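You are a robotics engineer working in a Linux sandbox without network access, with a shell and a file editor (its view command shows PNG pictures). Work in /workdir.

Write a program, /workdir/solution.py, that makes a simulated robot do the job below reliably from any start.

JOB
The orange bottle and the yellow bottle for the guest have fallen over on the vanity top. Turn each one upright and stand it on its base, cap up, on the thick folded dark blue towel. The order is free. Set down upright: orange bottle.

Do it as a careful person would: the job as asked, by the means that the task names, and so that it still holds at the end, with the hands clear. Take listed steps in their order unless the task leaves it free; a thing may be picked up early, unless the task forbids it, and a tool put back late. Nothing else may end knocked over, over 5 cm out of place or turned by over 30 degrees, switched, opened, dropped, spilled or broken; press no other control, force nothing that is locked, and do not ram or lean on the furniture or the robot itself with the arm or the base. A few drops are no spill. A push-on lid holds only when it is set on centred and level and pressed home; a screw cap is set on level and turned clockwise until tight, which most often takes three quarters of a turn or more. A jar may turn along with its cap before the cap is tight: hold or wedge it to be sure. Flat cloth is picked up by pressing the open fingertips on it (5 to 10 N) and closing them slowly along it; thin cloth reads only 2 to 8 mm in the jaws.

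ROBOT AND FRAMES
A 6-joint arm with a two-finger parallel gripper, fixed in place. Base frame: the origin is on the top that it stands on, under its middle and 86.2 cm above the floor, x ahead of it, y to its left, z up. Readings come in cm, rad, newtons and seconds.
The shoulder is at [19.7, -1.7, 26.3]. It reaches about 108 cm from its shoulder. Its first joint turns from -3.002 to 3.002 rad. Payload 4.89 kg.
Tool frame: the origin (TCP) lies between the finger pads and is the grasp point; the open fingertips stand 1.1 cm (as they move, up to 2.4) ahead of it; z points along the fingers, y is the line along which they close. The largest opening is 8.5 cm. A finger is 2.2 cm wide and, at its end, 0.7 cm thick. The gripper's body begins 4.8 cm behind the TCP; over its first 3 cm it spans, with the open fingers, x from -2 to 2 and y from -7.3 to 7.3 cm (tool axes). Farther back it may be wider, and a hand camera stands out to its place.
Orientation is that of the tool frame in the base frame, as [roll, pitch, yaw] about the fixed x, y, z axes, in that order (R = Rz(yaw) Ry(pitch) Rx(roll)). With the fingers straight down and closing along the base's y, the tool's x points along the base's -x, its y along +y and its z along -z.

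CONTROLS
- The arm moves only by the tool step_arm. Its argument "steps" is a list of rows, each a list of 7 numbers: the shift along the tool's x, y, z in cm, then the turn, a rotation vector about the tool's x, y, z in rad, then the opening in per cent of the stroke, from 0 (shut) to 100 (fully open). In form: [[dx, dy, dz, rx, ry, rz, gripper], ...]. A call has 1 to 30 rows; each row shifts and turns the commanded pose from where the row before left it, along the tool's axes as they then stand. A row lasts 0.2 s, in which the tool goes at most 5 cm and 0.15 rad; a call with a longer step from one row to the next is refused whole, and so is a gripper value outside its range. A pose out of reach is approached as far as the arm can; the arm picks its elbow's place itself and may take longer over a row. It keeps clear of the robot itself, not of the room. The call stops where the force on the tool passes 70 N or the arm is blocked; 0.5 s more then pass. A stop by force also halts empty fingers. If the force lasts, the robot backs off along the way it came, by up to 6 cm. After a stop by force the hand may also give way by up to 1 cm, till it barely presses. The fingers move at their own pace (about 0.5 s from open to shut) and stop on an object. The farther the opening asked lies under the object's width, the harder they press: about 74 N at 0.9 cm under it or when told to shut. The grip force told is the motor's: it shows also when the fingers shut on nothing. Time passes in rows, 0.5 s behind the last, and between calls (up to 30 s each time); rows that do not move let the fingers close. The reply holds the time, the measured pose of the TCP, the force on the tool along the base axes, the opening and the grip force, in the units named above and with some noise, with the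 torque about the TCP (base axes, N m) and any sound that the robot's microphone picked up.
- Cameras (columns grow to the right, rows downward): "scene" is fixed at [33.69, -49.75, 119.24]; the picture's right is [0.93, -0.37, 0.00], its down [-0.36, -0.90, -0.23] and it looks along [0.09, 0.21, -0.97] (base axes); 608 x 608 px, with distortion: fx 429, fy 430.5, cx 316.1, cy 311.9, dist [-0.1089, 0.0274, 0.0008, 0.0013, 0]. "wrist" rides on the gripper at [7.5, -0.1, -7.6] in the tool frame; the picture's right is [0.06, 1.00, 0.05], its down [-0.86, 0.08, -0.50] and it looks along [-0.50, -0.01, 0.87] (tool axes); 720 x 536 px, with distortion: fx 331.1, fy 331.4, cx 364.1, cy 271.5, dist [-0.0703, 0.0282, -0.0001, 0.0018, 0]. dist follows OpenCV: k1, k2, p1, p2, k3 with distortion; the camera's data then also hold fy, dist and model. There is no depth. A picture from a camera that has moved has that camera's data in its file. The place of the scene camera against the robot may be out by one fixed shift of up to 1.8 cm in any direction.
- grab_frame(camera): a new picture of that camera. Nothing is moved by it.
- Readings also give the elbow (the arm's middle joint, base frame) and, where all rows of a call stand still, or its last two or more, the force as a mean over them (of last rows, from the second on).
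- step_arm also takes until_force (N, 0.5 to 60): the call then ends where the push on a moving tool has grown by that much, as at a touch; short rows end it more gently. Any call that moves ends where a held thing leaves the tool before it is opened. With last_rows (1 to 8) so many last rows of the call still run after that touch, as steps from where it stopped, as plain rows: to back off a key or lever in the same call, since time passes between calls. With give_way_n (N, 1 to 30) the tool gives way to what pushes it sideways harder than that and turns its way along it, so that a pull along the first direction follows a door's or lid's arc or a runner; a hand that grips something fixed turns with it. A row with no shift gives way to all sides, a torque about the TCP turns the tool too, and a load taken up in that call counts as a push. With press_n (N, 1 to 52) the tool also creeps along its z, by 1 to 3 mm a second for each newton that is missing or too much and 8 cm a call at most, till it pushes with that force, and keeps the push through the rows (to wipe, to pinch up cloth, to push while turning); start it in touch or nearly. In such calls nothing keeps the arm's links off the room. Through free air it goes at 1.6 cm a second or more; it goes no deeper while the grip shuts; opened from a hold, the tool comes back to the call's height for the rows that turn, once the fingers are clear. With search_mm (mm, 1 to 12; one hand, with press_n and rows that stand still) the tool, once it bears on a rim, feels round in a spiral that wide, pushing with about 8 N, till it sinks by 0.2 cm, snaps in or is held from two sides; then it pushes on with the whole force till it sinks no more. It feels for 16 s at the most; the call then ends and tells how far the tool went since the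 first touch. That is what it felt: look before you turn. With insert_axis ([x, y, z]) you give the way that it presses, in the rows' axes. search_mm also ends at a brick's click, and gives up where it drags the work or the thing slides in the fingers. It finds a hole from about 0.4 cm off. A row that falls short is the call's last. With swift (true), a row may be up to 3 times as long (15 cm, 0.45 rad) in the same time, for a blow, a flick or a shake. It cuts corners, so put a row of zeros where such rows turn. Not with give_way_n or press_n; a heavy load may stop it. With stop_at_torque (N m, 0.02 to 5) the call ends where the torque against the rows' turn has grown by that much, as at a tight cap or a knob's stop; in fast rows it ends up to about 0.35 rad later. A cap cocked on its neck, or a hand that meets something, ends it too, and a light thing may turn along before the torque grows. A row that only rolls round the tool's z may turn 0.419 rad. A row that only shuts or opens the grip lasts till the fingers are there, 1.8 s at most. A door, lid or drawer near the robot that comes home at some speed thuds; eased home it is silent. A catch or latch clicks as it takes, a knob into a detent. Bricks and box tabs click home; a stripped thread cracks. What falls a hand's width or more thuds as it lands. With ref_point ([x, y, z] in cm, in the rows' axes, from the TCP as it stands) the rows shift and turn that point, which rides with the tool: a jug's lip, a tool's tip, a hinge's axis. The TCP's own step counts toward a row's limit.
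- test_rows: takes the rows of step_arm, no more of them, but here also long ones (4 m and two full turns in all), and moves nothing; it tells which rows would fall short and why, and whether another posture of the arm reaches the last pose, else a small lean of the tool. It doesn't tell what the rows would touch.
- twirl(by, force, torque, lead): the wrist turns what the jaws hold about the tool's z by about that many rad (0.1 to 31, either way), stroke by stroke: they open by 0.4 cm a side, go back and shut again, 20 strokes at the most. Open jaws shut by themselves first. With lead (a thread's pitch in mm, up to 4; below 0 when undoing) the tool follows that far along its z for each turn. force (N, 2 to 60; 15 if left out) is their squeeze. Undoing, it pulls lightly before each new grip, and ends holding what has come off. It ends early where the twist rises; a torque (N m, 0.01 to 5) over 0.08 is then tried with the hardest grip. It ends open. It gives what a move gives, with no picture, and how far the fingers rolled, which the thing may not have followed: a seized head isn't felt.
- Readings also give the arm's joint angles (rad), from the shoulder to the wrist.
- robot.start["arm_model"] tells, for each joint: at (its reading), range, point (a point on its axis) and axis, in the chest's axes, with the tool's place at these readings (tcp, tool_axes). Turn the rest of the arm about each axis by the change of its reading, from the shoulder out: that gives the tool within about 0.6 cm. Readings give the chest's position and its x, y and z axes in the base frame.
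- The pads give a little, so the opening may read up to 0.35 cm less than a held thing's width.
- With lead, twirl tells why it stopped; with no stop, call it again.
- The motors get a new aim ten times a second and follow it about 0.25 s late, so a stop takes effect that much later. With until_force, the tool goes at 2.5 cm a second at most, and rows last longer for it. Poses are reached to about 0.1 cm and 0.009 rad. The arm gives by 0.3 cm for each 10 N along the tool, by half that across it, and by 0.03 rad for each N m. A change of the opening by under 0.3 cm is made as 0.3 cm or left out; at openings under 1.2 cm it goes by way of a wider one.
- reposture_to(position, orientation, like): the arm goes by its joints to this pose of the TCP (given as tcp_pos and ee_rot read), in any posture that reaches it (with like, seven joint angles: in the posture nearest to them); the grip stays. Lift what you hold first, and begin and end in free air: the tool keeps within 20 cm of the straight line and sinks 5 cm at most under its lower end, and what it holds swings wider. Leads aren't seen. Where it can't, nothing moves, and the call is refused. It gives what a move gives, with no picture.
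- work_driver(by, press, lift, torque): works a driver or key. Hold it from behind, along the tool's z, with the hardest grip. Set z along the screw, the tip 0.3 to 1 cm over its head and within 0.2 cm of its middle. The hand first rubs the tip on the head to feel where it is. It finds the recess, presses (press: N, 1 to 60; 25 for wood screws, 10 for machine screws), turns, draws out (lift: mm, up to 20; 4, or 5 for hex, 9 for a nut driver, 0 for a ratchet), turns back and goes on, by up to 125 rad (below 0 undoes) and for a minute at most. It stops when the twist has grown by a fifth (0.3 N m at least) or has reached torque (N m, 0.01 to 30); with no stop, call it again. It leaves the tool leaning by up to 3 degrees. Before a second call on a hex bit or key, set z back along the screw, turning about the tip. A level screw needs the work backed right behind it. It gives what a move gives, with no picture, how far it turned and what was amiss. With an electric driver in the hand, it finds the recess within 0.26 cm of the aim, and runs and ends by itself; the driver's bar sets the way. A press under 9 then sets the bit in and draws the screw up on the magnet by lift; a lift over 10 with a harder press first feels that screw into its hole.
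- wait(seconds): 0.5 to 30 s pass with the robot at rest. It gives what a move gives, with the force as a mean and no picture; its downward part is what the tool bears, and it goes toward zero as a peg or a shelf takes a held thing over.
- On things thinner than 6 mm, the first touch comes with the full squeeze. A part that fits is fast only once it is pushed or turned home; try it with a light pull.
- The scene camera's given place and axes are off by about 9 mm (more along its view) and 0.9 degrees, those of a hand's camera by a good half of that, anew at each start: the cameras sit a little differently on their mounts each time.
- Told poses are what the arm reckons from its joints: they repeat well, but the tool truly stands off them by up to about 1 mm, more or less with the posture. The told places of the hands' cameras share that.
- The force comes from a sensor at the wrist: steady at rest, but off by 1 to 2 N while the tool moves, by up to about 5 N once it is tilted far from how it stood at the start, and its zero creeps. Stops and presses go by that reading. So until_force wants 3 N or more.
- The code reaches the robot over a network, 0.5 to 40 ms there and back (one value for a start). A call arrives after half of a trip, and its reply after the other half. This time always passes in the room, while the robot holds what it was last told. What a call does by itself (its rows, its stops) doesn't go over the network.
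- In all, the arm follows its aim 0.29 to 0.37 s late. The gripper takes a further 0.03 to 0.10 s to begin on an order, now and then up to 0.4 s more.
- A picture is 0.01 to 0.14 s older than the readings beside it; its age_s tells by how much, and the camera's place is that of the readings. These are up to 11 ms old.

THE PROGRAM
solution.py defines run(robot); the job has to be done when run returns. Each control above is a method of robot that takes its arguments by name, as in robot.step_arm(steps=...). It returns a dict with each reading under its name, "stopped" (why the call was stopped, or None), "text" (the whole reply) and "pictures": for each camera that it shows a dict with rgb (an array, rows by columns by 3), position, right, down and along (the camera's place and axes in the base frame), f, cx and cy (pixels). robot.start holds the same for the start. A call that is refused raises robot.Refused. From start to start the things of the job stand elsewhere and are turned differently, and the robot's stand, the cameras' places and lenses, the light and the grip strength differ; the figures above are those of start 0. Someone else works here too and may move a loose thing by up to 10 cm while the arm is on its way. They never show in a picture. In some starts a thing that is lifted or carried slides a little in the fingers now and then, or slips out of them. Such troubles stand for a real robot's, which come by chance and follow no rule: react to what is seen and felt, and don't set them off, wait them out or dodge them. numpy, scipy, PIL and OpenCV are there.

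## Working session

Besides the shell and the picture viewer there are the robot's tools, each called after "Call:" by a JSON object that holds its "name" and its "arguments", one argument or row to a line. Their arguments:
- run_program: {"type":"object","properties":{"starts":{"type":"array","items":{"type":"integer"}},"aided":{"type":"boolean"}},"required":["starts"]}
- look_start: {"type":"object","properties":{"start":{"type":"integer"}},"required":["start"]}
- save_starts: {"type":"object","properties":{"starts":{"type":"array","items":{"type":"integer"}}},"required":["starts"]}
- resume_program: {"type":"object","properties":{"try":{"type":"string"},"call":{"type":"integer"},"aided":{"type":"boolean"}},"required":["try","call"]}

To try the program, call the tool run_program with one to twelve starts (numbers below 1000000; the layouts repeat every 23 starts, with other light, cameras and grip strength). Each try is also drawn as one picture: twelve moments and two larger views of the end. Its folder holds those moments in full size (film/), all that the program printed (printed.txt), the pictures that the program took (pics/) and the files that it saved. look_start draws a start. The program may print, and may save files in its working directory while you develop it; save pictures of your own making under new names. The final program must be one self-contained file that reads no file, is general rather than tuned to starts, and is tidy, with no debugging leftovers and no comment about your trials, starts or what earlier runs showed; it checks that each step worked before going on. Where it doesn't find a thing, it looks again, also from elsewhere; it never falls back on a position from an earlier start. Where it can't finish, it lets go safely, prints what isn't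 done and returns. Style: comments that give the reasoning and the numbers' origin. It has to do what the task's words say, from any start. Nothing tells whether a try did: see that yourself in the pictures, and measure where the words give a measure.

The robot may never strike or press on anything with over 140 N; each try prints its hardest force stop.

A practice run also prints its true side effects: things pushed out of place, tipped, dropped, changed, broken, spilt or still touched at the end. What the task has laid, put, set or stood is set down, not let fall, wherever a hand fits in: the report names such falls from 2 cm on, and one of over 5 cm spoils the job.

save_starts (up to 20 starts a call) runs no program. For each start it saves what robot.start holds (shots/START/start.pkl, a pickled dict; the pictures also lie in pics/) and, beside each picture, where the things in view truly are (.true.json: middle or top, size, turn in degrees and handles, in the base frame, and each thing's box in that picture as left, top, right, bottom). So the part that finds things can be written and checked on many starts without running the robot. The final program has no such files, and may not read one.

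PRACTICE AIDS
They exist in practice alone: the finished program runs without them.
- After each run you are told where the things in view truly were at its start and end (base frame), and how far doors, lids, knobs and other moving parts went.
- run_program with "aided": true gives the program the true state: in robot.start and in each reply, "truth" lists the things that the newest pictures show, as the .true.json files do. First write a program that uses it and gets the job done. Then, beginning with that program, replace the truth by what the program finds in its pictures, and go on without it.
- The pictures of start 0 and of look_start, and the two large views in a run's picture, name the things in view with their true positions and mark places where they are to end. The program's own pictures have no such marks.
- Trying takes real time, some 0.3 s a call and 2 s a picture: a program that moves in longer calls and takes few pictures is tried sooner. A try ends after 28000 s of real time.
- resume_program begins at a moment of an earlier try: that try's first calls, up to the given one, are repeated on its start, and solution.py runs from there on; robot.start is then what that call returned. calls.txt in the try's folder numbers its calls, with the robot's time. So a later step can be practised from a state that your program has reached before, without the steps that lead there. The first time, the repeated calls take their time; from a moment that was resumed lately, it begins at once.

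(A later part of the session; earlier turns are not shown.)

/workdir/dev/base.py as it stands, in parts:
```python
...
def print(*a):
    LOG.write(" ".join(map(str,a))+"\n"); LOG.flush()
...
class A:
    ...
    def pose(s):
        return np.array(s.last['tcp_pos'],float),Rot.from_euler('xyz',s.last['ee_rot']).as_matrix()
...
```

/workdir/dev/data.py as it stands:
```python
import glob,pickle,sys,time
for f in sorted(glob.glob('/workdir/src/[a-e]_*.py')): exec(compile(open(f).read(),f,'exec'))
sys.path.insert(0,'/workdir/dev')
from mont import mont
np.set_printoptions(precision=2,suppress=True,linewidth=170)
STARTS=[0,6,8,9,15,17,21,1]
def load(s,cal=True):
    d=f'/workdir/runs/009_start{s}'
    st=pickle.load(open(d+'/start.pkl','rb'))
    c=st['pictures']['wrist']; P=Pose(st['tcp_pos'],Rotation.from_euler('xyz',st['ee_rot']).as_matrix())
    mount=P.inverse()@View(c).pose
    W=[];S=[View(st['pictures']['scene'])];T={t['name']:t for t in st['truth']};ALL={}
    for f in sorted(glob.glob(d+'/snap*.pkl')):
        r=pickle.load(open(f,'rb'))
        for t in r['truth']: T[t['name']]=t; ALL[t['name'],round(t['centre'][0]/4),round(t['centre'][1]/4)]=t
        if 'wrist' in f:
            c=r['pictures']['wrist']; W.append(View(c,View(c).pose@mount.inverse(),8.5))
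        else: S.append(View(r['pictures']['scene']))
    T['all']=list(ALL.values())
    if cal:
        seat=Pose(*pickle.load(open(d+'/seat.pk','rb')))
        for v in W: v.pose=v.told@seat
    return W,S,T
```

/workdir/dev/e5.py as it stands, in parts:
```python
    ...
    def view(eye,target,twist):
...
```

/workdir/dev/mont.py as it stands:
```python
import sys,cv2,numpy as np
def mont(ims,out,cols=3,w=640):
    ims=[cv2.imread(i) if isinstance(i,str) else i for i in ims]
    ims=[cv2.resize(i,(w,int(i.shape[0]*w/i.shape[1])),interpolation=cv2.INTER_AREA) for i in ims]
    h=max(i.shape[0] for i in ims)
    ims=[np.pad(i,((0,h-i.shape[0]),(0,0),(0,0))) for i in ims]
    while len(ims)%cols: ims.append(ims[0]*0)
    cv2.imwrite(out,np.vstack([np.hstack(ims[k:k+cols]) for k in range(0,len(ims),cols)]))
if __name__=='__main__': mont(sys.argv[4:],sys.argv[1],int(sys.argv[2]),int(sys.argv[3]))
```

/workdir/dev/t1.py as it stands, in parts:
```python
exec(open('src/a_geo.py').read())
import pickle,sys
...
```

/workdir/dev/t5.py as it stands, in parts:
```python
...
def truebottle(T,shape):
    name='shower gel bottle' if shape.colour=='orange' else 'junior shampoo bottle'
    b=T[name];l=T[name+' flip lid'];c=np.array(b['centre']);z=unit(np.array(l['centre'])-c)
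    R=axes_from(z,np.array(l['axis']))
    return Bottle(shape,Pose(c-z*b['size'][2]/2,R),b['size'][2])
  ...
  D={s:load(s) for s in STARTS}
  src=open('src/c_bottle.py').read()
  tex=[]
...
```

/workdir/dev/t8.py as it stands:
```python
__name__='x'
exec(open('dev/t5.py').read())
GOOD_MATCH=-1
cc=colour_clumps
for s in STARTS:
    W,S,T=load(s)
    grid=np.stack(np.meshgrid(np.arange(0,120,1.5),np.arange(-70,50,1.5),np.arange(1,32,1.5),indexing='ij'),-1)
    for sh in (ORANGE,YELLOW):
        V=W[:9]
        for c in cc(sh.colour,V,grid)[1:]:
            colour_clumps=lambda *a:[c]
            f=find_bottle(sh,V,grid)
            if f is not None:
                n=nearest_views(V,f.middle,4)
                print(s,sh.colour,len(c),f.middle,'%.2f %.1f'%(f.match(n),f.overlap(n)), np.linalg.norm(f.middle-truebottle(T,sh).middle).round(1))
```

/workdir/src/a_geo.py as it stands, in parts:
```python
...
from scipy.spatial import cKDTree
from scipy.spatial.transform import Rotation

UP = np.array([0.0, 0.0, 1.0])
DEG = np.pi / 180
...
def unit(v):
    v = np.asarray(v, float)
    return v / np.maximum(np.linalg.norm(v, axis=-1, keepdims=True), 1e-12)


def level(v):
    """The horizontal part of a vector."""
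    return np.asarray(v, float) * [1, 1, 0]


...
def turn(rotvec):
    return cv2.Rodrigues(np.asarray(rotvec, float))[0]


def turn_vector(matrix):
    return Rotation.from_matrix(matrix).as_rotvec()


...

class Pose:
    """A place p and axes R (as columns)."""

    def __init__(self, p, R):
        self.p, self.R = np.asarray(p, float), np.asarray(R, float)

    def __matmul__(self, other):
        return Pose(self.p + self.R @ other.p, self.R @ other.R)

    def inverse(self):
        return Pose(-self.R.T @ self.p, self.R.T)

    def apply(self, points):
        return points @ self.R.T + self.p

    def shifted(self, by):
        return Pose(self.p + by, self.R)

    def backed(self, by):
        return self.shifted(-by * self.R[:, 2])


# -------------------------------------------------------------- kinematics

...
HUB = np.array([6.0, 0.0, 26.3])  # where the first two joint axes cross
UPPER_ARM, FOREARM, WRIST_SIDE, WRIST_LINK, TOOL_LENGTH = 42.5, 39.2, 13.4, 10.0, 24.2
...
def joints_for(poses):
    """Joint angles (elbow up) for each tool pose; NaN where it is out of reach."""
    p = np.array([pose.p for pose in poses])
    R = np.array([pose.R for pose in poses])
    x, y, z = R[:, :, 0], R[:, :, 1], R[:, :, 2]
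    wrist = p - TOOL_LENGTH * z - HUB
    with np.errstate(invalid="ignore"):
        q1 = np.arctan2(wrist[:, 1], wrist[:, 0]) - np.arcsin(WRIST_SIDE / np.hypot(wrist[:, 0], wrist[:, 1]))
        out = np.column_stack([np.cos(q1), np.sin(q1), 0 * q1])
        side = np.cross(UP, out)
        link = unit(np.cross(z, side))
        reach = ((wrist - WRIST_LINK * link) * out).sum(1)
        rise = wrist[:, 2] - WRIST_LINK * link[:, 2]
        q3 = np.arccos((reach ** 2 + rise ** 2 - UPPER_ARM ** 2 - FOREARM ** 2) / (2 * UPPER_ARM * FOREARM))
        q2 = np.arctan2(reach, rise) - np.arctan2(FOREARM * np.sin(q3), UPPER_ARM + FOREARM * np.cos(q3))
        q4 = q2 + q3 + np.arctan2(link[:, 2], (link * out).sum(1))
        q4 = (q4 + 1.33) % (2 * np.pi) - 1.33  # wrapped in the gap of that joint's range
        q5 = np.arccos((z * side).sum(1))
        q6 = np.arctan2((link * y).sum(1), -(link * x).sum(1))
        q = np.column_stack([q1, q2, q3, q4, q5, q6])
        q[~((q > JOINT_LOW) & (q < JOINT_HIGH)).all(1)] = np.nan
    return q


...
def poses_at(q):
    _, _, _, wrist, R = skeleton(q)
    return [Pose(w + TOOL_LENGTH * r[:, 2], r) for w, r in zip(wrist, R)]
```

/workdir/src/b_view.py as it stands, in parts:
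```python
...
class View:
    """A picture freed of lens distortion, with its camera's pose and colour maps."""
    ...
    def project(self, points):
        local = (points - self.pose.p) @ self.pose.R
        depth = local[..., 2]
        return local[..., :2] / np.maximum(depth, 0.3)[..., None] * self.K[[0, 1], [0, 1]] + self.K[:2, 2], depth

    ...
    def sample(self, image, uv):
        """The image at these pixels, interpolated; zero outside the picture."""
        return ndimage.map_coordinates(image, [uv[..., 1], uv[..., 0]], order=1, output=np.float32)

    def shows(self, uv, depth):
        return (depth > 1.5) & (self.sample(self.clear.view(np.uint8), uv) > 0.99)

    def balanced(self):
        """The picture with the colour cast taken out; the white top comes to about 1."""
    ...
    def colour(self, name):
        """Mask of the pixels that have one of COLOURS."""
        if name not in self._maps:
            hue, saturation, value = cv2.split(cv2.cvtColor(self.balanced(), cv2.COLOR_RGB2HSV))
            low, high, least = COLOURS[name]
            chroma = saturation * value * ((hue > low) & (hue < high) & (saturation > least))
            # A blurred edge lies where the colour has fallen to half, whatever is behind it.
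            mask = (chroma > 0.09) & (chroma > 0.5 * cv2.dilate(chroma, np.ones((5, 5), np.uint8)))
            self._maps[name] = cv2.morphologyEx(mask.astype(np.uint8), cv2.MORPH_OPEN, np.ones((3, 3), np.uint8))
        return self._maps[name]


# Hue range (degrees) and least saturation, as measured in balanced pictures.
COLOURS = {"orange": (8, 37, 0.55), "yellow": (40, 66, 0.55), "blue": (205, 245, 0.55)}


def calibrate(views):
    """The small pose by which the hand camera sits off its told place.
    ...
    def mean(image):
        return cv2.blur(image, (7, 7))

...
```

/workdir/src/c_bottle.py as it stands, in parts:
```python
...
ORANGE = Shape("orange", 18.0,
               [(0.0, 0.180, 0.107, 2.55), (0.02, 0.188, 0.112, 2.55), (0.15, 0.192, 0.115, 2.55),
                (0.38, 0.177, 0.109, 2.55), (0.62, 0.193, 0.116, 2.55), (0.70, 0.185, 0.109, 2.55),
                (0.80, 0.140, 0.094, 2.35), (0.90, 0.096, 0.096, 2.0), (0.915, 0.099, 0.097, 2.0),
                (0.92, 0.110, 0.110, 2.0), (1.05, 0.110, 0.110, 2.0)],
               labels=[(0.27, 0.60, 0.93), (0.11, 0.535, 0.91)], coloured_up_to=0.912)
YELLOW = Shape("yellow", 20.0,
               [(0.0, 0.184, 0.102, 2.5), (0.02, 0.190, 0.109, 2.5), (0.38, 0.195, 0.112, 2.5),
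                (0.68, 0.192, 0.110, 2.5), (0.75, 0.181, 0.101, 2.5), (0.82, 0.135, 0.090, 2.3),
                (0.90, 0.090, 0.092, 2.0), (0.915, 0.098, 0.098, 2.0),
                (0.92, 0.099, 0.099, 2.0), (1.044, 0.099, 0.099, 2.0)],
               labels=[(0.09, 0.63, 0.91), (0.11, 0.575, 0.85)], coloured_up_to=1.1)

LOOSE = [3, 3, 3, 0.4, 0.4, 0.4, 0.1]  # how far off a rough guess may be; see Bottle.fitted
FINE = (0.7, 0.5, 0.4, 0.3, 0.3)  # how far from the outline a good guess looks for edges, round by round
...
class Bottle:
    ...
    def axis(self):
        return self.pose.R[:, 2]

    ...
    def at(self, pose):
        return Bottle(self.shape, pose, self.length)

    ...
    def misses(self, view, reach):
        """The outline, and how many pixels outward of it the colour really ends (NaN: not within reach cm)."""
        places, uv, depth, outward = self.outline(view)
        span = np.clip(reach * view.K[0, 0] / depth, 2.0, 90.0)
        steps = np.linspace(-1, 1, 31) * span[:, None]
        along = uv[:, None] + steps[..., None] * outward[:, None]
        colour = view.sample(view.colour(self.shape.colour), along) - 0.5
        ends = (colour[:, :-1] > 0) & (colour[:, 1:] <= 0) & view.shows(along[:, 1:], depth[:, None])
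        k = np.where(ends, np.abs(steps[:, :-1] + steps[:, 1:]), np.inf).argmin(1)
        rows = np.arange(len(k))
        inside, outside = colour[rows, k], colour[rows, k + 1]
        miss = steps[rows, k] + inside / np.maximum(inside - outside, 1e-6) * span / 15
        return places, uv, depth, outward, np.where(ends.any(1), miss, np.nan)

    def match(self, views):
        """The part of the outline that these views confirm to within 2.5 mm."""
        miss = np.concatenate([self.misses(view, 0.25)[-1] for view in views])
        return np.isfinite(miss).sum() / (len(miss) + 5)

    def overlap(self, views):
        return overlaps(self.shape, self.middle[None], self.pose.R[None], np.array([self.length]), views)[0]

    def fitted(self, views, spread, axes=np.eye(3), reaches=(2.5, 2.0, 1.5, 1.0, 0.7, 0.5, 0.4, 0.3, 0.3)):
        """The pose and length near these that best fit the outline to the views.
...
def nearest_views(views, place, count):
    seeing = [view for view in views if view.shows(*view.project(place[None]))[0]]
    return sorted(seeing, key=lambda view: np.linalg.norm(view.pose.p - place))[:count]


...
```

```bash
cd /workdir && python - <<'E'
s=open('src/c_bottle.py').read()
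s=s.replace("miss = np.concatenate([self.misses(view, 0.25)[-1] for view in views])\n        return np.isfinite(miss).sum() / (len(miss) + 5)",
"found = [hit for view in views for hit in np.isfinite(self.misses(view, 0.25)[-1])]\n        return sum(found) / (len(found) + 5)")
open('src/c_bottle.py','w').write(s)
s=open('src/b_view.py').read()
s=s.replace(''', "blue": (205, 245, 0.55)}''','}')
s=s.replace('''        return self._maps[name]

''','''        return self._maps[name]

    def blueness(self):
        """The saturation of blue pixels, zero for all others."""
        hue, saturation, value = cv2.split(cv2.cvtColor(self.balanced(), cv2.COLOR_RGB2HSV))
        return saturation * ((hue > 205) & (hue < 240) & (value > 0.1))

''')
open('src/b_view.py','w').write(s)
E
cat > src/d_room.py <<'E'


# -------------------------------------------------------------------- room

def find_vanity(scene):
    """The vanity's frame (origin on the front edge, y toward the mirror) and the side on which that edge runs on.

    The front edge is the longest straight step from dark floor to white top that passes near the robot.
    """
    brightness = np.log(np.maximum(scene.balanced().min(2), 0.1))
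    along, across = np.arange(-120, 121, 3.0), np.arange(-48, 49, 1.0)
    best = -np.inf, None, None
    for angle in np.arange(360) * DEG:
        frame = Pose(level(HUB), turn(UP * angle))
        uv, depth = scene.project(frame.apply(np.stack(np.meshgrid(along, across, [0]), -1)[:, :, 0]))
        seen = np.where(scene.shows(uv, depth), scene.sample(brightness, uv), np.nan)
        # The step has to hold for 12 cm on both sides, which the robot's white links do not.
        steps = np.min([np.roll(seen, -k, 0) - np.roll(seen, k, 0) for k in (1, 5, 12)], axis=0)[12:-12]
        steps = np.clip(np.nan_to_num(steps), 0, 0.3)
        k = steps.sum(1).argmax()
        if steps[k].sum() > best[0]:
            best = steps[k].sum(), frame.shifted(frame.R[:, 1] * across[k + 12]), 1 if steps[k] @ along > 0 else -1
    return best[1:]
E
cat > dev/t10.py <<'E'
exec(open('dev/data.py').read())
import json
ims=[]
for s in range(23):
    st=pickle.load(open(f'shots/{s}/start.pkl','rb'));v=View(st['pictures']['scene']);t0=time.time()
    F,side=find_vanity(v)
    T=json.load(open(glob.glob(f'shots/{s}/pics/*scene*.true.json')[0]));T=T if isinstance(T,list) else T['things']
    T={t['name']:t for t in T}
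    I=F.inverse()
    print(s,side,'%4.0f'%(np.arctan2(F.R[1,0],F.R[0,0])/DEG),'hub',I.apply(HUB)[1].round(),'tcp',I.apply(np.array(st['tcp_pos'])).round(),*[(n[:6],I.apply(np.array(T[n]['centre']))[:2].round().tolist()) for n in ('folded hand towel','shower gel bottle','junior shampoo bottle') if n in T],'%.1f'%(time.time()-t0))
    im=v.rgb[:,:,::-1].copy()
    for y,z,c in ((0,0,(0,255,0)),(54,33,(0,0,255))):
        uv,_=v.project(F.apply(np.array([[0,y,z],[side*130,y,z]])));cv2.line(im,tuple(uv[0].astype(int)),tuple(uv[1].astype(int)),c,2)
    ims.append(im)
mont(ims,'tmp/a.png',6,320)
E
python dev/t8.py; python dev/t10.py
```

```text
0 yellow 15 [44.34 28.13 14.11] 0.00 nan 85.1
0 yellow 3 [41.66 14.51 22.49] 0.00 nan 74.6
6 orange 56 [68.07  4.64  1.38] 0.37 12.2 2.9
6 yellow 47 [ 7.75 20.9  13.39] 0.69 4.4 100.2
8 orange 38 [54.02 23.02  2.43] 0.87 29.9 0.7
8 yellow 7 [106.41  44.34  -5.34] 0.15 24.4 31.7
8 yellow 1 [89.83 30.23 17.27] 0.72 40.6 0.4
9 yellow 114 [96.71 44.2  14.38] 0.36 10.1 24.0
9 yellow 1 [98.47 24.6  26.51] 0.17 -9.8 10.2
15 orange 26 [ 53.43 -17.19   2.46] 0.73 24.7 0.3
15 yellow 128 [ 85.07 -62.42  12.52] 0.00 nan 79.4
15 yellow 35 [119.97 -37.22  15.74] 0.00 nan 105.9
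17 yellow 50 [ 78.18 -15.03   4.57] 0.02 -21.6 51.7
17 yellow 14 [ 1.13 17.28 14.81] 0.00 nan 91.2
21 orange 101 [55.43 13.14  2.1 ] 0.89 22.0 0.2
21 orange 171 [95.41 22.75  8.55] 0.51 18.7 41.5
21 yellow 2 [ 0.95 21.36 20.12] 0.00 nan 100.2
21 yellow 1 [118.15  50.86   5.86] 0.21 21.1 27.6
21 yellow 1 [14.36 16.93 35.31] 0.00 nan 89.1
1 yellow 34 [120.27  46.87  -6.78] 0.45 110.7 36.4
1 yellow 23 [ 6.69 20.2  16.36] 0.09 -8.4 92.0
1 yellow 7 [16.64 19.17 29.62] 0.00 nan 83.1
1 yellow 2 [97.83 31.28 17.67] 0.78 52.3 0.2
0 1  -44 hub 20.0 tcp [ 47. -20.  36.] ('folded', [24.0, 12.0]) ('shower', [46.0, 25.0]) ('junior', [88.0, 38.0]) 0.3
1 1    3 hub 13.0 tcp [58.  8. 37.] ('folded', [33.0, 17.0]) ('shower', [59.0, 27.0]) ('junior', [94.0, 39.0]) 0.3
2 1    6 hub 16.0 tcp [24. 54. 36.] ('folded', [33.0, 13.0]) ('shower', [54.0, 29.0]) ('junior', [98.0, 41.0]) 0.3
3 1    3 hub 12.0 tcp [39. 47. 35.] ('folded', [31.0, 15.0]) ('shower', [64.0, 20.0]) ('junior', [101.0, 41.0]) 0.3
4 1    2 hub 10.0 tcp [32. 42. 38.] ('folded', [30.0, 8.0]) ('shower', [35.0, 21.0]) ('junior', [82.0, 34.0]) 0.3
5 -1  -86 hub -5.0 tcp [-37.  15.  37.] ('folded', [-2.0, 26.0]) ('shower', [-13.0, 47.0]) ('junior', [-26.0, 80.0]) 0.3
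6 1   -4 hub 9.0 tcp [46. 31. 36.] ('folded', [35.0, 14.0]) ('shower', [59.0, 18.0]) ('junior', [100.0, 36.0]) 0.3
7 1  -49 hub 17.0 tcp [30. 43. 31.] ('folded', [23.0, 8.0]) ('shower', [48.0, 19.0]) ('junior', [89.0, 36.0]) 0.3
8 1    5 hub 17.0 tcp [47.  1. 34.] ('folded', [40.0, 18.0]) ('shower', [50.0, 36.0]) ('junior', [86.0, 40.0]) 0.2
9 1   -3 hub 11.0 tcp [37. 44. 34.] ('folded', [34.0, 11.0]) ('shower', [59.0, 24.0]) ('junior', [96.0, 37.0]) 0.3
10 1   -5 hub 17.0 tcp [39. 26. 34.] ('folded', [31.0, 15.0]) ('shower', [50.0, 27.0]) ('junior', [91.0, 41.0]) 0.3
11 1   -2 hub 21.0 tcp [44. 28. 41.] ('folded', [30.0, 23.0]) ('shower', [54.0, 25.0]) ('junior', [89.0, 42.0]) 0.3
12 1  -51 hub 18.0 tcp [30. 43. 38.] ('folded', [31.0, 16.0]) ('shower', [62.0, 20.0]) ('junior', [101.0, 37.0]) 0.3
13 1    3 hub 18.0 tcp [ 39. -15.  35.] ('folded', [42.0, 11.0]) ('shower', [53.0, 26.0]) ('junior', [93.0, 38.0]) 0.3
14 1    6 hub 12.0 tcp [ 47. -24.  35.] ('folded', [35.0, 15.0]) ('shower', [55.0, 23.0]) ('junior', [99.0, 40.0]) 0.3
15 -1 -179 hub 13.0 tcp [-40.  40.  35.] ('folded', [-79.0, 15.0]) ('shower', [-47.0, 31.0]) ('junior', [-8.0, 39.0]) 0.3
16 1   -3 hub 12.0 tcp [50. -8. 32.] ('folded', [31.0, 14.0]) ('shower', [66.0, 24.0]) ('junior', [103.0, 37.0]) 0.3
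17 1    6 hub 12.0 tcp [ 40. -22.  36.] ('folded', [34.0, 7.0]) ('shower', [56.0, 24.0]) ('junior', [88.0, 37.0]) 0.3
18 -1  -94 hub -6.0 tcp [-25.  26.  41.] ('folded', [-0.0, 26.0]) ('shower', [-16.0, 37.0]) ('junior', [-24.0, 76.0]) 0.3
19 1  -94 hub 17.0 tcp [51. 50. 32.] ('folded', [30.0, 19.0]) ('shower', [59.0, 22.0]) ('junior', [99.0, 39.0]) 0.3
20 1  -43 hub 16.0 tcp [33. 46. 40.] ('folded', [29.0, 15.0]) ('shower', [66.0, 24.0]) ('junior', [101.0, 38.0]) 0.3
21 1    5 hub 14.0 tcp [38. 16. 42.] ('folded', [33.0, 14.0]) ('shower', [51.0, 23.0]) ('junior', [97.0, 41.0]) 0.3
22 1   -5 hub 15.0 tcp [37. -7. 34.] ('folded', [33.0, 18.0]) ('shower', [45.0, 32.0]) ('junior', [87.0, 41.0]) 0.3/workdir/src/c_bottle.py:211: RuntimeWarning: invalid value encountered in divide
  return total / len(views)
```

View /workdir/tmp/a.png

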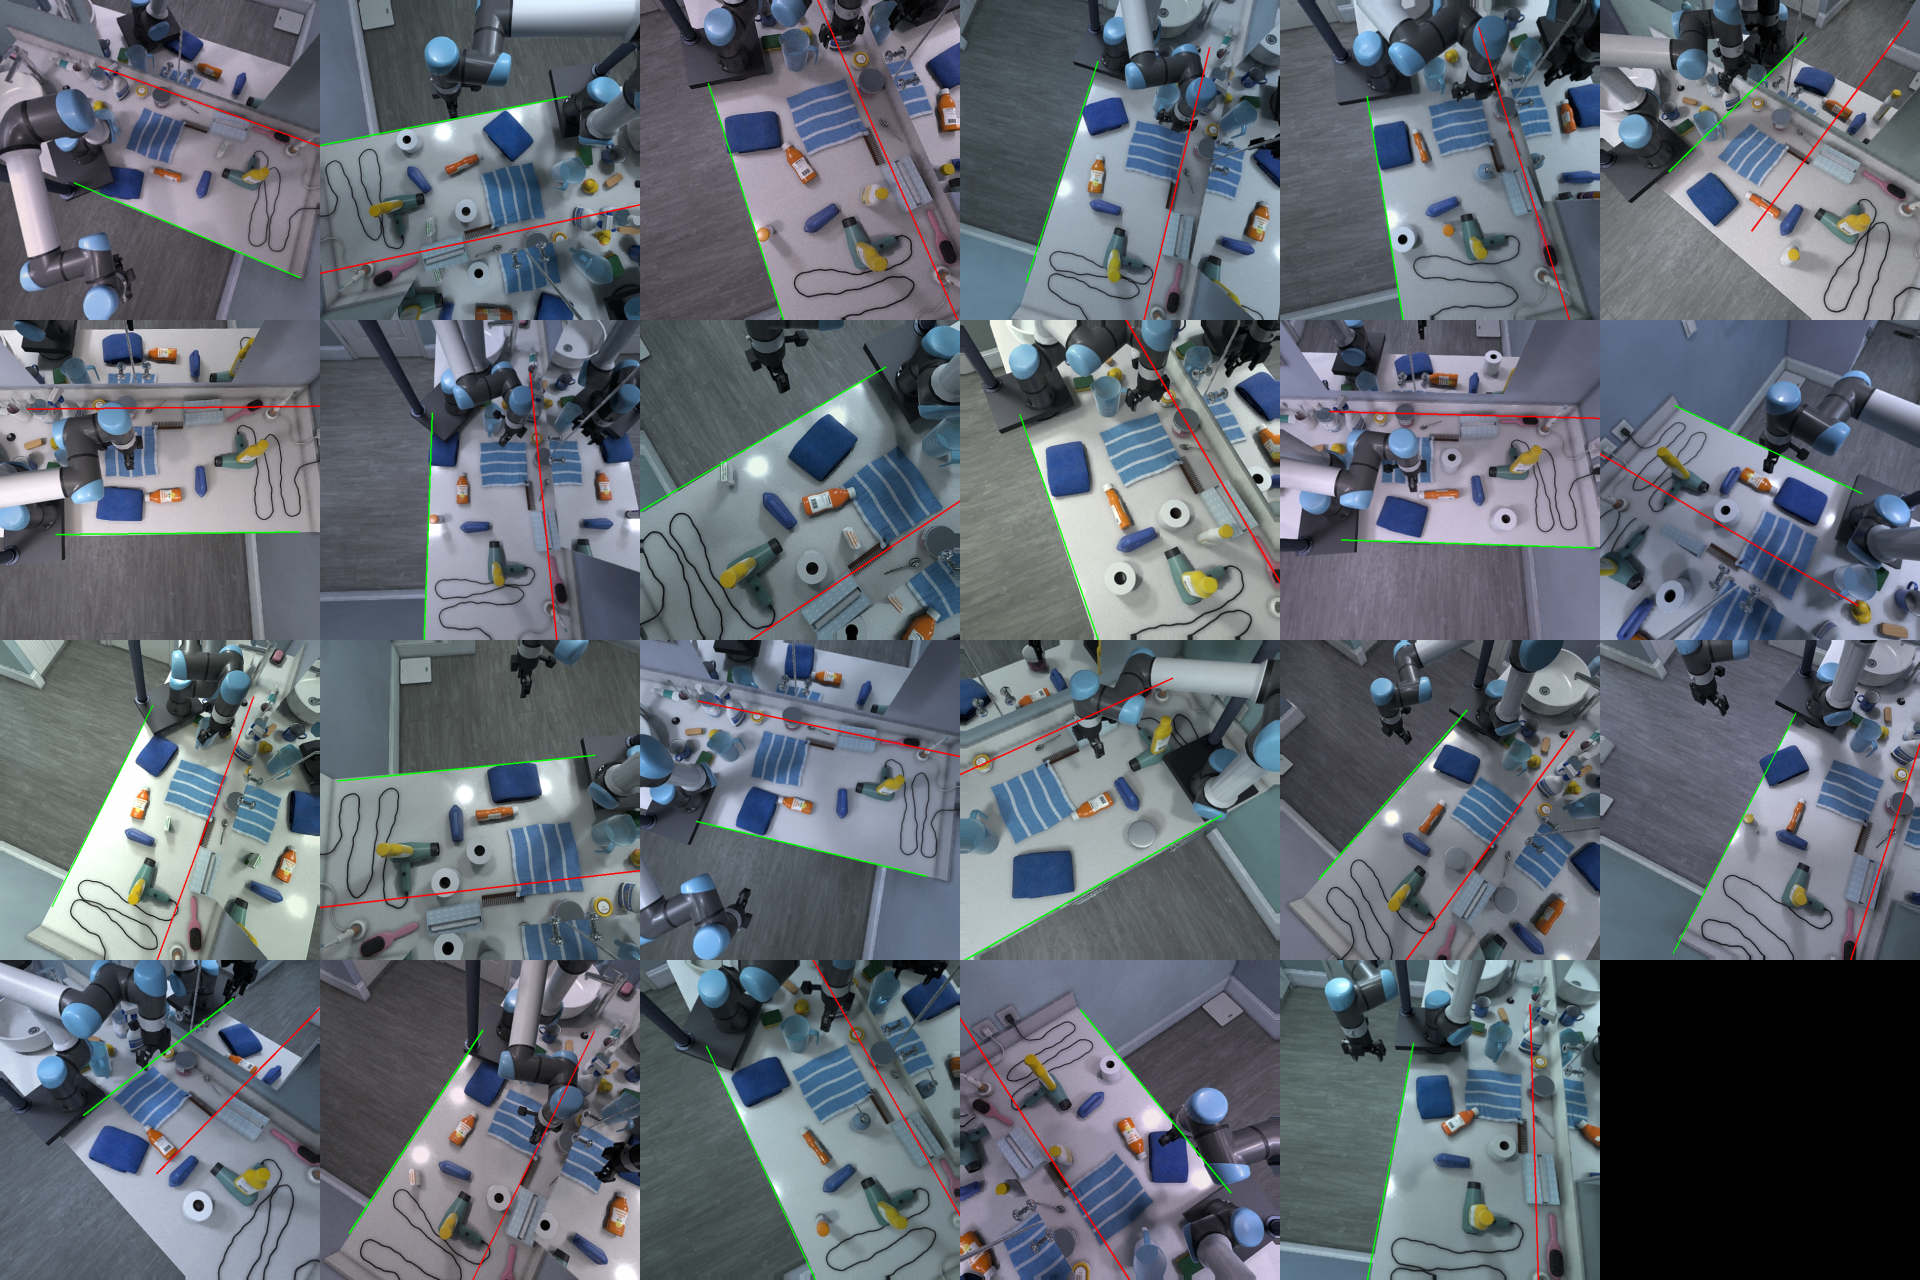

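```bash
cd /workdir && cat > src/d_room.py <<'E'


# -------------------------------------------------------------------- room

def find_vanity(scene):
    """The vanity's frame (origin on the front edge, y toward the mirror) and the side to which that edge runs on.

    The front edge is the longest straight step from dark floor to white top that has the robot just behind it.
    """
    brightness = np.log(np.maximum(scene.balanced().min(2), 0.05))
    along, across = np.arange(-120, 121, 3.0), np.arange(-40, 7, 0.5)
    along = along[np.abs(along) > 20]  # nearer in, the robot hides the edge
    best = -np.inf, None, None
    for angle in np.arange(0, 360, 0.5) * DEG:
        frame = Pose(level(HUB), turn(UP * angle))
        uv, depth = scene.project(frame.apply(np.stack(np.meshgrid(along, across, [0]), -1)[:, :, 0]))
        seen = np.where(scene.shows(uv, depth), scene.sample(brightness, uv), np.nan)
        top, floor = ([np.roll(seen, way * k, 0)[12:-12] for k in (2, 6, 12)] for way in (-1, 1))
        # Every sample on the top's side has to be brighter than every one on the floor's, and the floor even.
        steps = np.clip(np.nan_to_num(np.min(top, 0) - np.max(floor, 0) - np.ptp(floor, axis=0)), 0, 0.2)
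        k = steps.sum(1).argmax()
        if steps[k].sum() > best[0]:
            best = steps[k].sum(), frame.shifted(frame.R[:, 1] * across[k + 12]), 1 if steps[k] @ along > 0 else -1
        DBG.append((angle/DEG,steps[k].sum()))
    return best[1:]
E
sed -i 's/^import json/import json;DBG=[]/; s/range(23)/range(26)/' dev/t10.py
python - <<'E'
s=open('/workdir/dev/t10.py').read()
i=s.index("    print(s,side");j=s.index("    im=v.rgb")
s=s[:i]+"""    D=np.array(DBG);DBG.clear();a=D[D[:,1].argmax(),0];print(s,side,a,I.apply(HUB)[1].round(),'%.1f %.1f'%(D[:,1].max(),D[abs((D[:,0]-a+180)%360-180)>8,1].max()),end=' | ')
"""+s[j:]
open('/workdir/dev/t10.py','w').write(s)
E
python dev/t10.py; sed -i '/DBG/d' src/d_room.py
cat > dev/t9.py <<'E'
__name__='x'
exec(open('dev/t5.py').read())
for s in STARTS:
    W,S,T=load(s)
    for sh in (ORANGE,YELLOW):
        t=truebottle(T,sh);out=[]
        for v in W:
            p=t.pose.apply(sh.skin[0]*t.length);f=(unit(sh.skin[1]@t.pose.R.T)*unit(v.pose.p-p)).sum(1)>.4
            uv,d=v.project(p);ok=f&v.shows(uv,d)
            hsv=cv2.cvtColor(v.balanced(),cv2.COLOR_RGB2HSV)
            ok&=v.sample(hsv[...,1],uv)>.55
            if ok.sum()>8: out.append(np.percentile(v.sample(hsv[...,0],uv[ok]),[5,50,95]))
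        out=np.array(out);print(s,sh.colour,out[:,0].min().round(),out[:,1].min().round(),out[:,1].max().round(),out[:,2].max().round(),end=' | ')
    print()
E
python dev/t9.py
```

```text
0 1 317.0 22.0 5.7 1.7 | 1 1 3.5 14.0 5.8 1.9 | 2 1 5.5 16.0 4.5 2.0 | 3 1 3.0 12.0 6.6 2.2 | 4 1 2.0 10.0 5.0 2.9 | 5 1 5.5 10.0 3.2 2.3 | 6 1 356.5 10.0 6.7 2.0 | 7 1 311.0 18.0 8.5 4.9 | 8 1 7.0 19.0 5.3 2.6 | 9 1 356.0 11.0 5.6 2.3 | 10 1 354.5 16.0 5.8 2.5 | 11 1 358.0 22.0 5.6 2.6 | 12 1 308.5 18.0 7.0 2.6 | 13 1 2.5 19.0 5.2 1.8 | 14 1 7.0 13.0 5.6 2.4 | 15 -1 180.5 14.0 5.0 2.5 | 16 1 357.0 12.0 6.0 2.7 | 17 1 6.5 12.0 4.8 2.0 | 18 1 356.5 16.0 4.4 3.0 | 19 1 266.0 17.0 8.1 2.9 | 20 1 318.0 16.0 6.3 1.7 | 21 1 5.0 14.0 5.4 2.6 | 22 1 355.0 15.0 7.1 2.6 | 23 1 315.0 18.0 6.2 2.9 | 24 1 4.0 11.0 7.7 3.2 | 25 1 6.0 16.0 4.8 2.7 | 0 orange 17.0 19.0 21.0 22.0 | 0 yellow 43.0 44.0 45.0 46.0 | 
6 orange 20.0 22.0 25.0 34.0 | 6 yellow 45.0 46.0 48.0 49.0 | 
8 orange 19.0 21.0 22.0 23.0 | 8 yellow 44.0 45.0 46.0 48.0 | 
9 orange 21.0 25.0 26.0 27.0 | 9 yellow 48.0 49.0 50.0 51.0 | 
15 orange 22.0 25.0 26.0 27.0 | 15 yellow 49.0 50.0 51.0 52.0 | 
17 orange 19.0 22.0 23.0 24.0 | 17 yellow 45.0 46.0 48.0 49.0 | 
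21 orange 21.0 25.0 26.0 28.0 | 21 yellow 47.0 48.0 50.0 51.0 | 
1 orange 19.0 24.0 25.0 26.0 | 1 yellow 47.0 48.0 49.0 50.0 | 
```

```bash
cd /workdir && python - <<'E'
s=open('src/d_room.py').read()
s=s.replace("""        k = steps.sum(1).argmax()
""","""        steps = ndimage.minimum_filter1d(steps, 3, axis=1)  # chance hits are short
        k = steps.sum(1).argmax()
""").replace("    return best[1:]","        DBG.append((angle/DEG,steps[k].sum()))\n    return best[1:]").replace(" - np.ptp(floor, axis=0)), 0, 0.2)","), 0, 0.1)").replace(", and the floor even","")
open('src/d_room.py','w').write(s)
E
python dev/t10.py; sed -i '/DBG/d' src/d_room.py
python - <<'E'
exec(open('/workdir/dev/data.py').read())
W,S,T=load(21);ims=[]
for v in W[4:9]:
    im=v.rgb[:,:,::-1].copy();im[v.colour('orange')>0]=(0,0,255);ims.append(im)
ims.append(glob.glob('/workdir/shots/5/pics/*scene.png')[0])
mont(ims,'/workdir/tmp/a.png',3,560)
E
```

```text
0 1 316.5 22.0 2.8 1.2 | 1 1 3.0 13.0 2.4 1.3 | 2 1 6.0 16.0 2.0 1.2 | 3 1 3.0 12.0 2.9 1.8 | 4 1 2.0 11.0 2.3 1.9 | 5 1 140.5 18.0 1.5 1.3 | 6 1 357.0 11.0 3.4 1.3 | 7 1 310.5 17.0 3.9 2.9 | 8 1 6.0 18.0 2.4 1.0 | 9 1 356.0 11.0 2.4 1.4 | 10 1 354.5 16.0 2.7 1.2 | 11 1 357.5 20.0 2.9 1.4 | 12 1 310.0 20.0 3.3 1.7 | 13 1 1.0 16.0 2.3 1.1 | 14 1 6.0 11.0 2.7 1.5 | 15 -1 180.0 14.0 2.2 1.2 | 16 1 357.5 13.0 2.9 1.6 | 17 1 6.5 12.0 2.0 1.4 | 18 1 355.5 14.0 2.0 1.7 | 19 1 266.5 17.0 4.2 2.0 | 20 1 318.0 16.0 2.8 1.3 | 21 1 5.0 14.0 2.3 1.1 | 22 1 355.0 15.0 3.1 1.4 | 23 1 314.5 17.0 2.7 1.4 | 24 1 3.5 10.0 3.0 2.2 | 25 1 6.5 17.0 2.6 1.5 | 
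```

View /workdir/tmp/a.png

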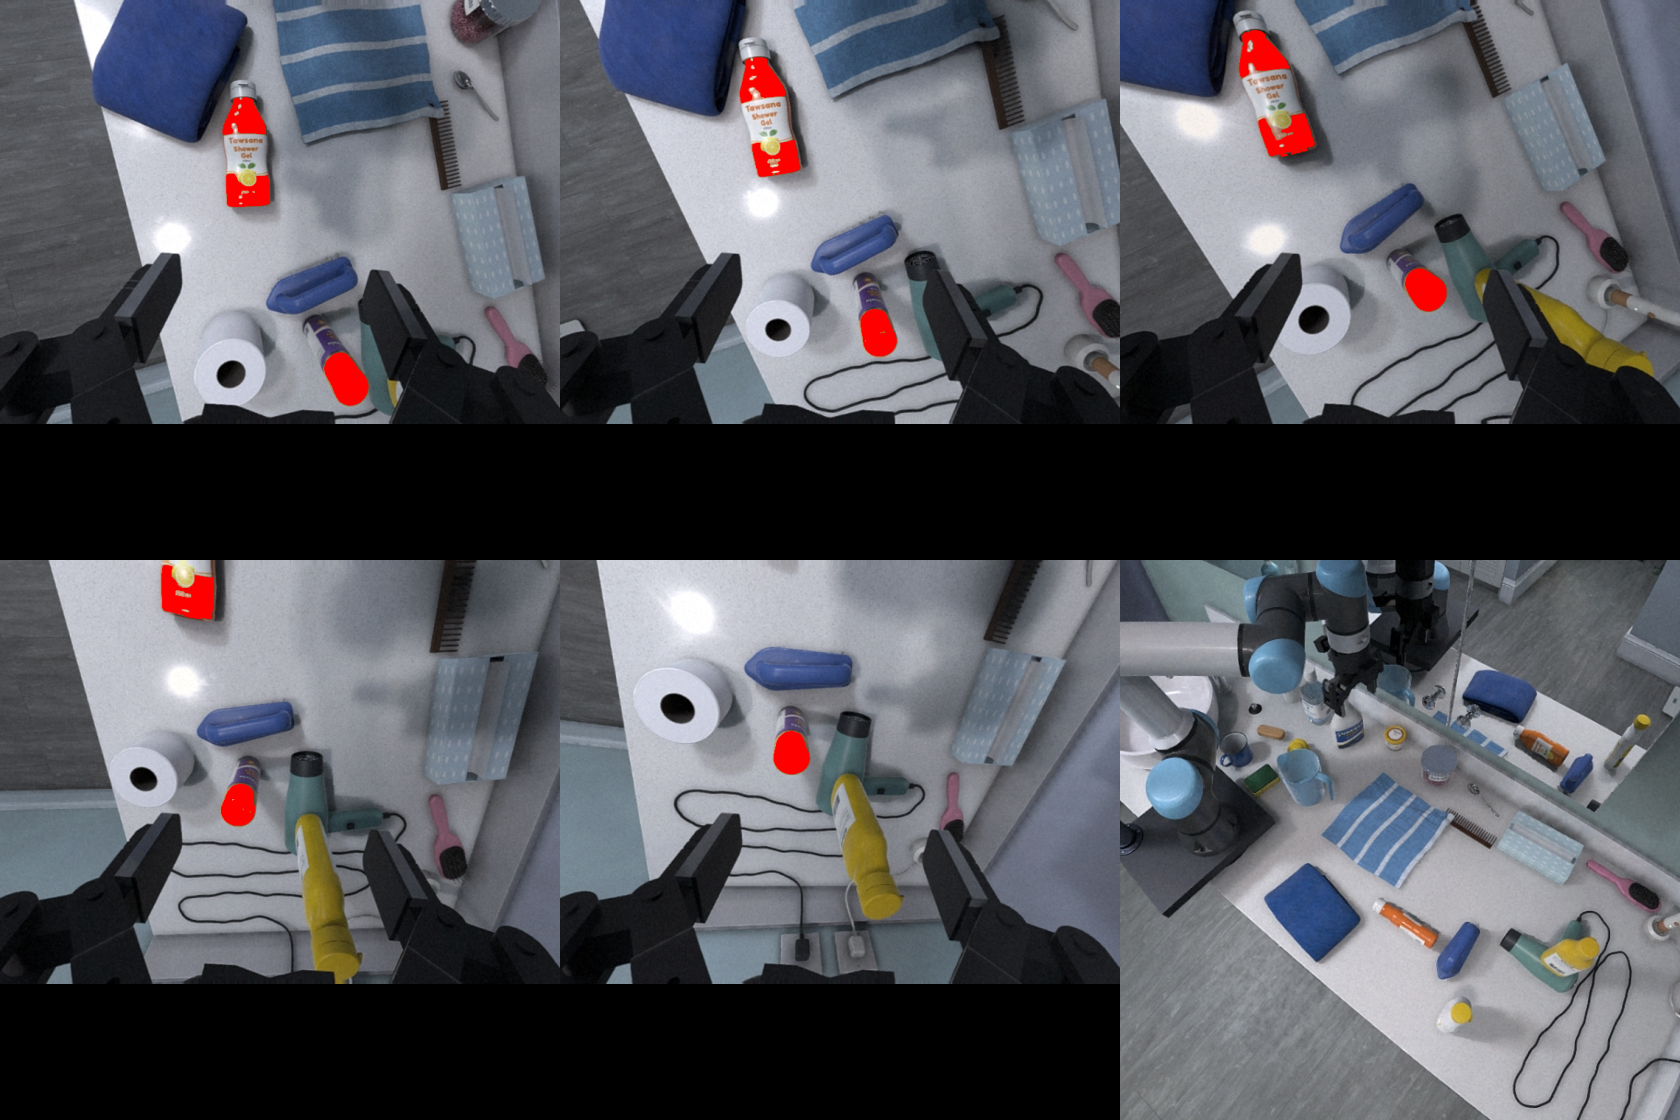

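```bash
cd /workdir && cat > src/d_room.py <<'E'


# -------------------------------------------------------------------- room

def grid_of(*ranges):
    return np.stack(np.meshgrid(*ranges, indexing="ij"), axis=-1).astype(float)


def find_vanity(scene):
    """The vanity's frame (origin on the front edge, y toward the mirror) and the side to which its top runs on.

    The front edge is a long straight step in brightness that has the robot just
    behind it, white top on that side, and plain darker floor on the other.
    """
    grey = np.log(np.maximum(scene.balanced().min(2), 0.1))
    slopes = [cv2.Sobel(cv2.blur(grey, (3, 3)), cv2.CV_32F, 1 - k, k, scale=1 / 8) for k in (0, 1)]
    white = ((grey > -0.45) & scene.clear).view(np.uint8)
    plain = ((cv2.dilate(np.hypot(*slopes), np.ones((15, 15))) < 0.06) & (grey < -0.2) & scene.clear).view(np.uint8)
    offsets = np.arange(-35, 0, 0.25)
    lines = grid_of(np.arange(20, 115, 1.5), offsets, [0])[:, :, 0]  # nearer than 20, the robot hides the edge
    strip = grid_of(np.arange(30, 105, 3), np.arange(2, 35, 3), [0]).reshape(-1, 3)
    best = -1, None, None
    for angle, side in itertools.product(np.arange(0, 360, 0.5) * DEG, (1, -1)):
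        frame = Pose(level(HUB), turn(UP * angle))
        uv, _ = scene.project(frame.apply(lines * [side, 1, 1]))
        along = side * unit(uv[-1] - uv[0])
        gx, gy = (scene.sample(slope, uv) for slope in slopes)
        rise, askew = gx * along[:, 1] - gy * along[:, 0], np.abs(gx * along[:, 0] + gy * along[:, 1])
        hits = ndimage.minimum_filter1d(np.clip(rise - 6 * askew, 0, 0.02), 2, axis=0).sum(0)
        frame = frame.shifted(frame.R[:, 1] * offsets[hits.argmax()])
        behind, before = (scene.project(frame.apply(strip * [side, way, 1]))[0] for way in (1, -1))
        floor = (scene.sample(plain, before).sum() + 5) / (scene.sample(scene.clear.view(np.uint8), before).sum() + 10)
        score = hits.max() * scene.sample(white, behind).mean() * (0.3 + floor)
        if score > best[0]:
            best = score, frame, side
        DBG.append((angle/DEG+(side<0)*20,score))
    return best[1:]
E
sed -i "s/'%.1f %.1f'%(D/'%.2f %.2f'%(D/" dev/t10.py; time python dev/t10.py; sed -i '/DBG/d' src/d_room.py
```

```text
0 1 316.5 21.0 1.00 0.09 | 1 1 3.5 13.0 0.57 0.07 | 2 1 6.0 16.0 0.87 0.09 | 3 1 3.5 12.0 1.03 0.12 | 4 1 2.0 10.0 0.63 0.13 | 5 1 4.0 8.0 0.81 0.08 | 6 1 356.5 10.0 1.10 0.11 | 7 1 311.0 17.0 0.94 0.13 | 8 1 6.0 18.0 0.77 0.09 | 9 1 356.5 11.0 0.96 0.09 | 10 1 355.0 17.0 1.06 0.10 | 11 1 358.0 21.0 0.44 0.11 | 12 1 309.0 18.0 1.22 0.09 | 13 1 2.5 18.0 0.79 0.10 | 14 1 6.5 12.0 1.09 0.12 | 15 -1 201.0 13.0 0.87 0.11 | 16 1 357.0 11.0 1.01 0.08 | 17 1 6.5 12.0 0.82 0.16 | 18 1 356.0 15.0 0.80 0.11 | 19 1 266.5 17.0 1.14 0.10 | 20 1 317.5 16.0 1.16 0.09 | 21 1 6.0 15.0 0.54 0.09 | 22 1 355.0 14.0 1.15 0.09 | 23 1 315.0 17.0 0.96 0.11 | 24 1 4.0 11.0 1.09 0.17 | 25 1 7.0 17.0 0.87 0.09 | 
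real	0m38.296s
user	0m37.610s
sys	0m0.166s
```

```bash
cd /workdir && python - <<'E'
s=open('src/a_geo.py').read()
i=s.index('class Pose:');j=s.index('# -------------------------------------------------------------- kinematics')
s=s[:i]+'''def grid_of(*ranges):
    return np.stack(np.meshgrid(*ranges, indexing="ij"), axis=-1).astype(float)


class Pose:
    """A place p and axes R (as columns), or an array of such."""

    def __init__(self, p, R):
        shape = np.broadcast_shapes(np.shape(p)[:-1], np.shape(R)[:-2])
        self.p = np.broadcast_to(np.asarray(p, float), shape + (3,))
        self.R = np.broadcast_to(np.asarray(R, float), shape + (3, 3))

    @staticmethod
    def join(poses):
        return Pose(np.concatenate([pose.p.reshape(-1, 3) for pose in poses]),
                    np.concatenate([pose.R.reshape(-1, 3, 3) for pose in poses]))

    def __len__(self):
        return len(self.p)

    def __getitem__(self, k):
        return Pose(self.p[k], self.R[k])

    def __matmul__(self, other):
        return Pose(self.p + (self.R @ other.p[..., None])[..., 0], self.R @ other.R)

    def inverse(self):
        back = np.swapaxes(self.R, -1, -2)
        return Pose(-(back @ self.p[..., None])[..., 0], back)

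    def apply(self, points):
        return points @ np.swapaxes(self.R, -1, -2) + (self.p if self.p.ndim == 1 else self.p[:, None])

    def shifted(self, by):
        return Pose(self.p + by, self.R)

    def backed(self, by):
        return self.shifted(-by * self.R[..., 2])

    def off(self, other):
        """Distance and angle to another pose."""
        return np.linalg.norm(other.p - self.p), np.linalg.norm(turn_vector(self.R.T @ other.R))


'''+s[j:]
s=s.replace('''    return cv2.Rodrigues(np.asarray(rotvec, float))[0]''','''    return Rotation.from_rotvec(np.array(rotvec, float)).as_matrix()''')
s=s.replace("Rotation.from_matrix(matrix)","Rotation.from_matrix(np.array(matrix))")
s=s.replace('''    p = np.array([pose.p for pose in poses])
    R = np.array([pose.R for pose in poses])
''','''    p, R = poses.p.reshape(-1, 3), poses.R.reshape(-1, 3, 3)
''')
s=s.replace("    return [Pose(w + TOOL_LENGTH * r[:, 2], r) for w, r in zip(wrist, R)]","    return Pose(wrist + TOOL_LENGTH * R[:, :, 2], R)")
s=s.replace("from scipy.spatial.transform","from scipy.spatial.distance import cdist\nfrom scipy.spatial.transform")
open('src/a_geo.py','w').write(s)
s=open('src/d_room.py').read()
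s=s.replace('''def grid_of(*ranges):
    return np.stack(np.meshgrid(*ranges, indexing="ij"), axis=-1).astype(float)


''','')
open('src/d_room.py','w').write(s)
s=open('src/c_bottle.py').read()
s=s.replace("* span / 15\n","* span / 15 + MASK_SHRINK\n")
s=s.replace("LOOSE = [","MASK_SHRINK = 0.4  # pixels by which a colour mask falls short of the true edge\nLOOSE = [")
open('src/c_bottle.py','w').write(s)
E
cat > dev/t7.py <<'E'
__name__='x'
exec(open('dev/t5.py').read())
D={s:load(s) for s in STARTS}
for MASK_SHRINK in (0,.4,.7,1.):
  for sh in (ORANGE,YELLOW):
    for kind in (0,1):
      out=[]
      for s,(W,S,T) in D.items():
        t=truebottle(T,sh)
        if kind and s==15 and sh is YELLOW: continue
        V=nearest_views(W[:9],t.middle,5) if kind==0 else W[-5:] if sh is ORANGE else W[9:12]
        F=[t.at(t.pose@Pose([0,0,0],turn(UP*a))).fitted(V,LOOSE,reaches=FINE) for a in (0,np.pi)]
        k=int(np.argmax([f.overlap(V) for f in F]));f=F[k]
        out.append([*(f.middle-t.middle),np.degrees(np.arccos(f.axis@t.axis)),100*(f.length/t.length-1),f.match(V),f.match(V)-F[1-k].match(V),f.overlap(V),k])
      out=np.array(out);print(MASK_SHRINK,sh.colour,kind,out.mean(0)[:-1],out.std(0)[:5],''.join(str(int(k)) for k in out[:,-1]))
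E
python dev/t7.py
```

```text
0 orange 0 [-0.11 -0.04  0.15  1.66 -2.47  0.79  0.1  29.05] [0.08 0.08 0.11 1.02 0.53] 00000000
0 orange 1 [-0.13 -0.01  0.11  1.2  -2.01  0.81  0.12 29.43] [0.1  0.1  0.04 0.67 0.74] 00000000
0 yellow 0 [-0.14 -0.04  0.22  0.77 -1.39  0.78 -0.01 49.32] [0.09 0.1  0.17 0.28 1.01] 00100000
0 yellow 1 [-0.05 -0.07  0.12  0.39 -0.72  0.88  0.05 55.67] [0.04 0.06 0.05 0.18 0.26] 0000000
0.4 orange 0 [-0.12 -0.03  0.17  1.47 -1.79  0.8   0.11 29.34] [0.08 0.09 0.11 0.78 0.49] 00000000
0.4 orange 1 [-0.13 -0.02  0.12  0.97 -1.66  0.82  0.12 29.16] [0.1  0.1  0.04 0.52 0.67] 00000000
0.4 yellow 0 [-0.1  -0.04  0.13  0.62 -0.04  0.77 -0.01 49.82] [0.07 0.09 0.12 0.31 0.54] 00100100
0.4 yellow 1 [-0.04 -0.06  0.09  0.41 -0.18  0.88  0.04 56.18] [0.05 0.06 0.05 0.19 0.25] 0000000
0.7 orange 0 [-0.12 -0.03  0.18  1.21 -1.27  0.79  0.12 29.37] [0.08 0.09 0.11 0.66 0.47] 00000000
0.7 orange 1 [-0.12 -0.02  0.14  0.68 -1.4   0.8   0.08 28.95] [0.1  0.11 0.05 0.44 0.63] 01000000
0.7 yellow 0 [-0.07 -0.03  0.08  0.77  0.77  0.77 -0.01 50.08] [0.07 0.08 0.1  0.28 0.57] 00100100
0.7 yellow 1 [-0.03 -0.06  0.07  0.44  0.21  0.87  0.04 56.56] [0.05 0.07 0.05 0.19 0.25] 0000000
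1.0 orange 0 [-0.12 -0.03  0.19  0.89 -0.74  0.78  0.13 29.08] [0.08 0.09 0.11 0.55 0.45] 00000000
1.0 orange 1 [-0.12 -0.02  0.15  0.53 -1.11  0.8   0.09 28.91] [0.09 0.11 0.05 0.35 0.58] 01000000
1.0 yellow 0 [-0.04 -0.03  0.02  1.08  1.79  0.75 -0.01 50.29] [0.07 0.07 0.08 0.24 0.57] 00100100
1.0 yellow 1 [-0.02 -0.06  0.04  0.47  0.62  0.87  0.05 56.94] [0.05 0.07 0.05 0.19 0.25] 0000000
```

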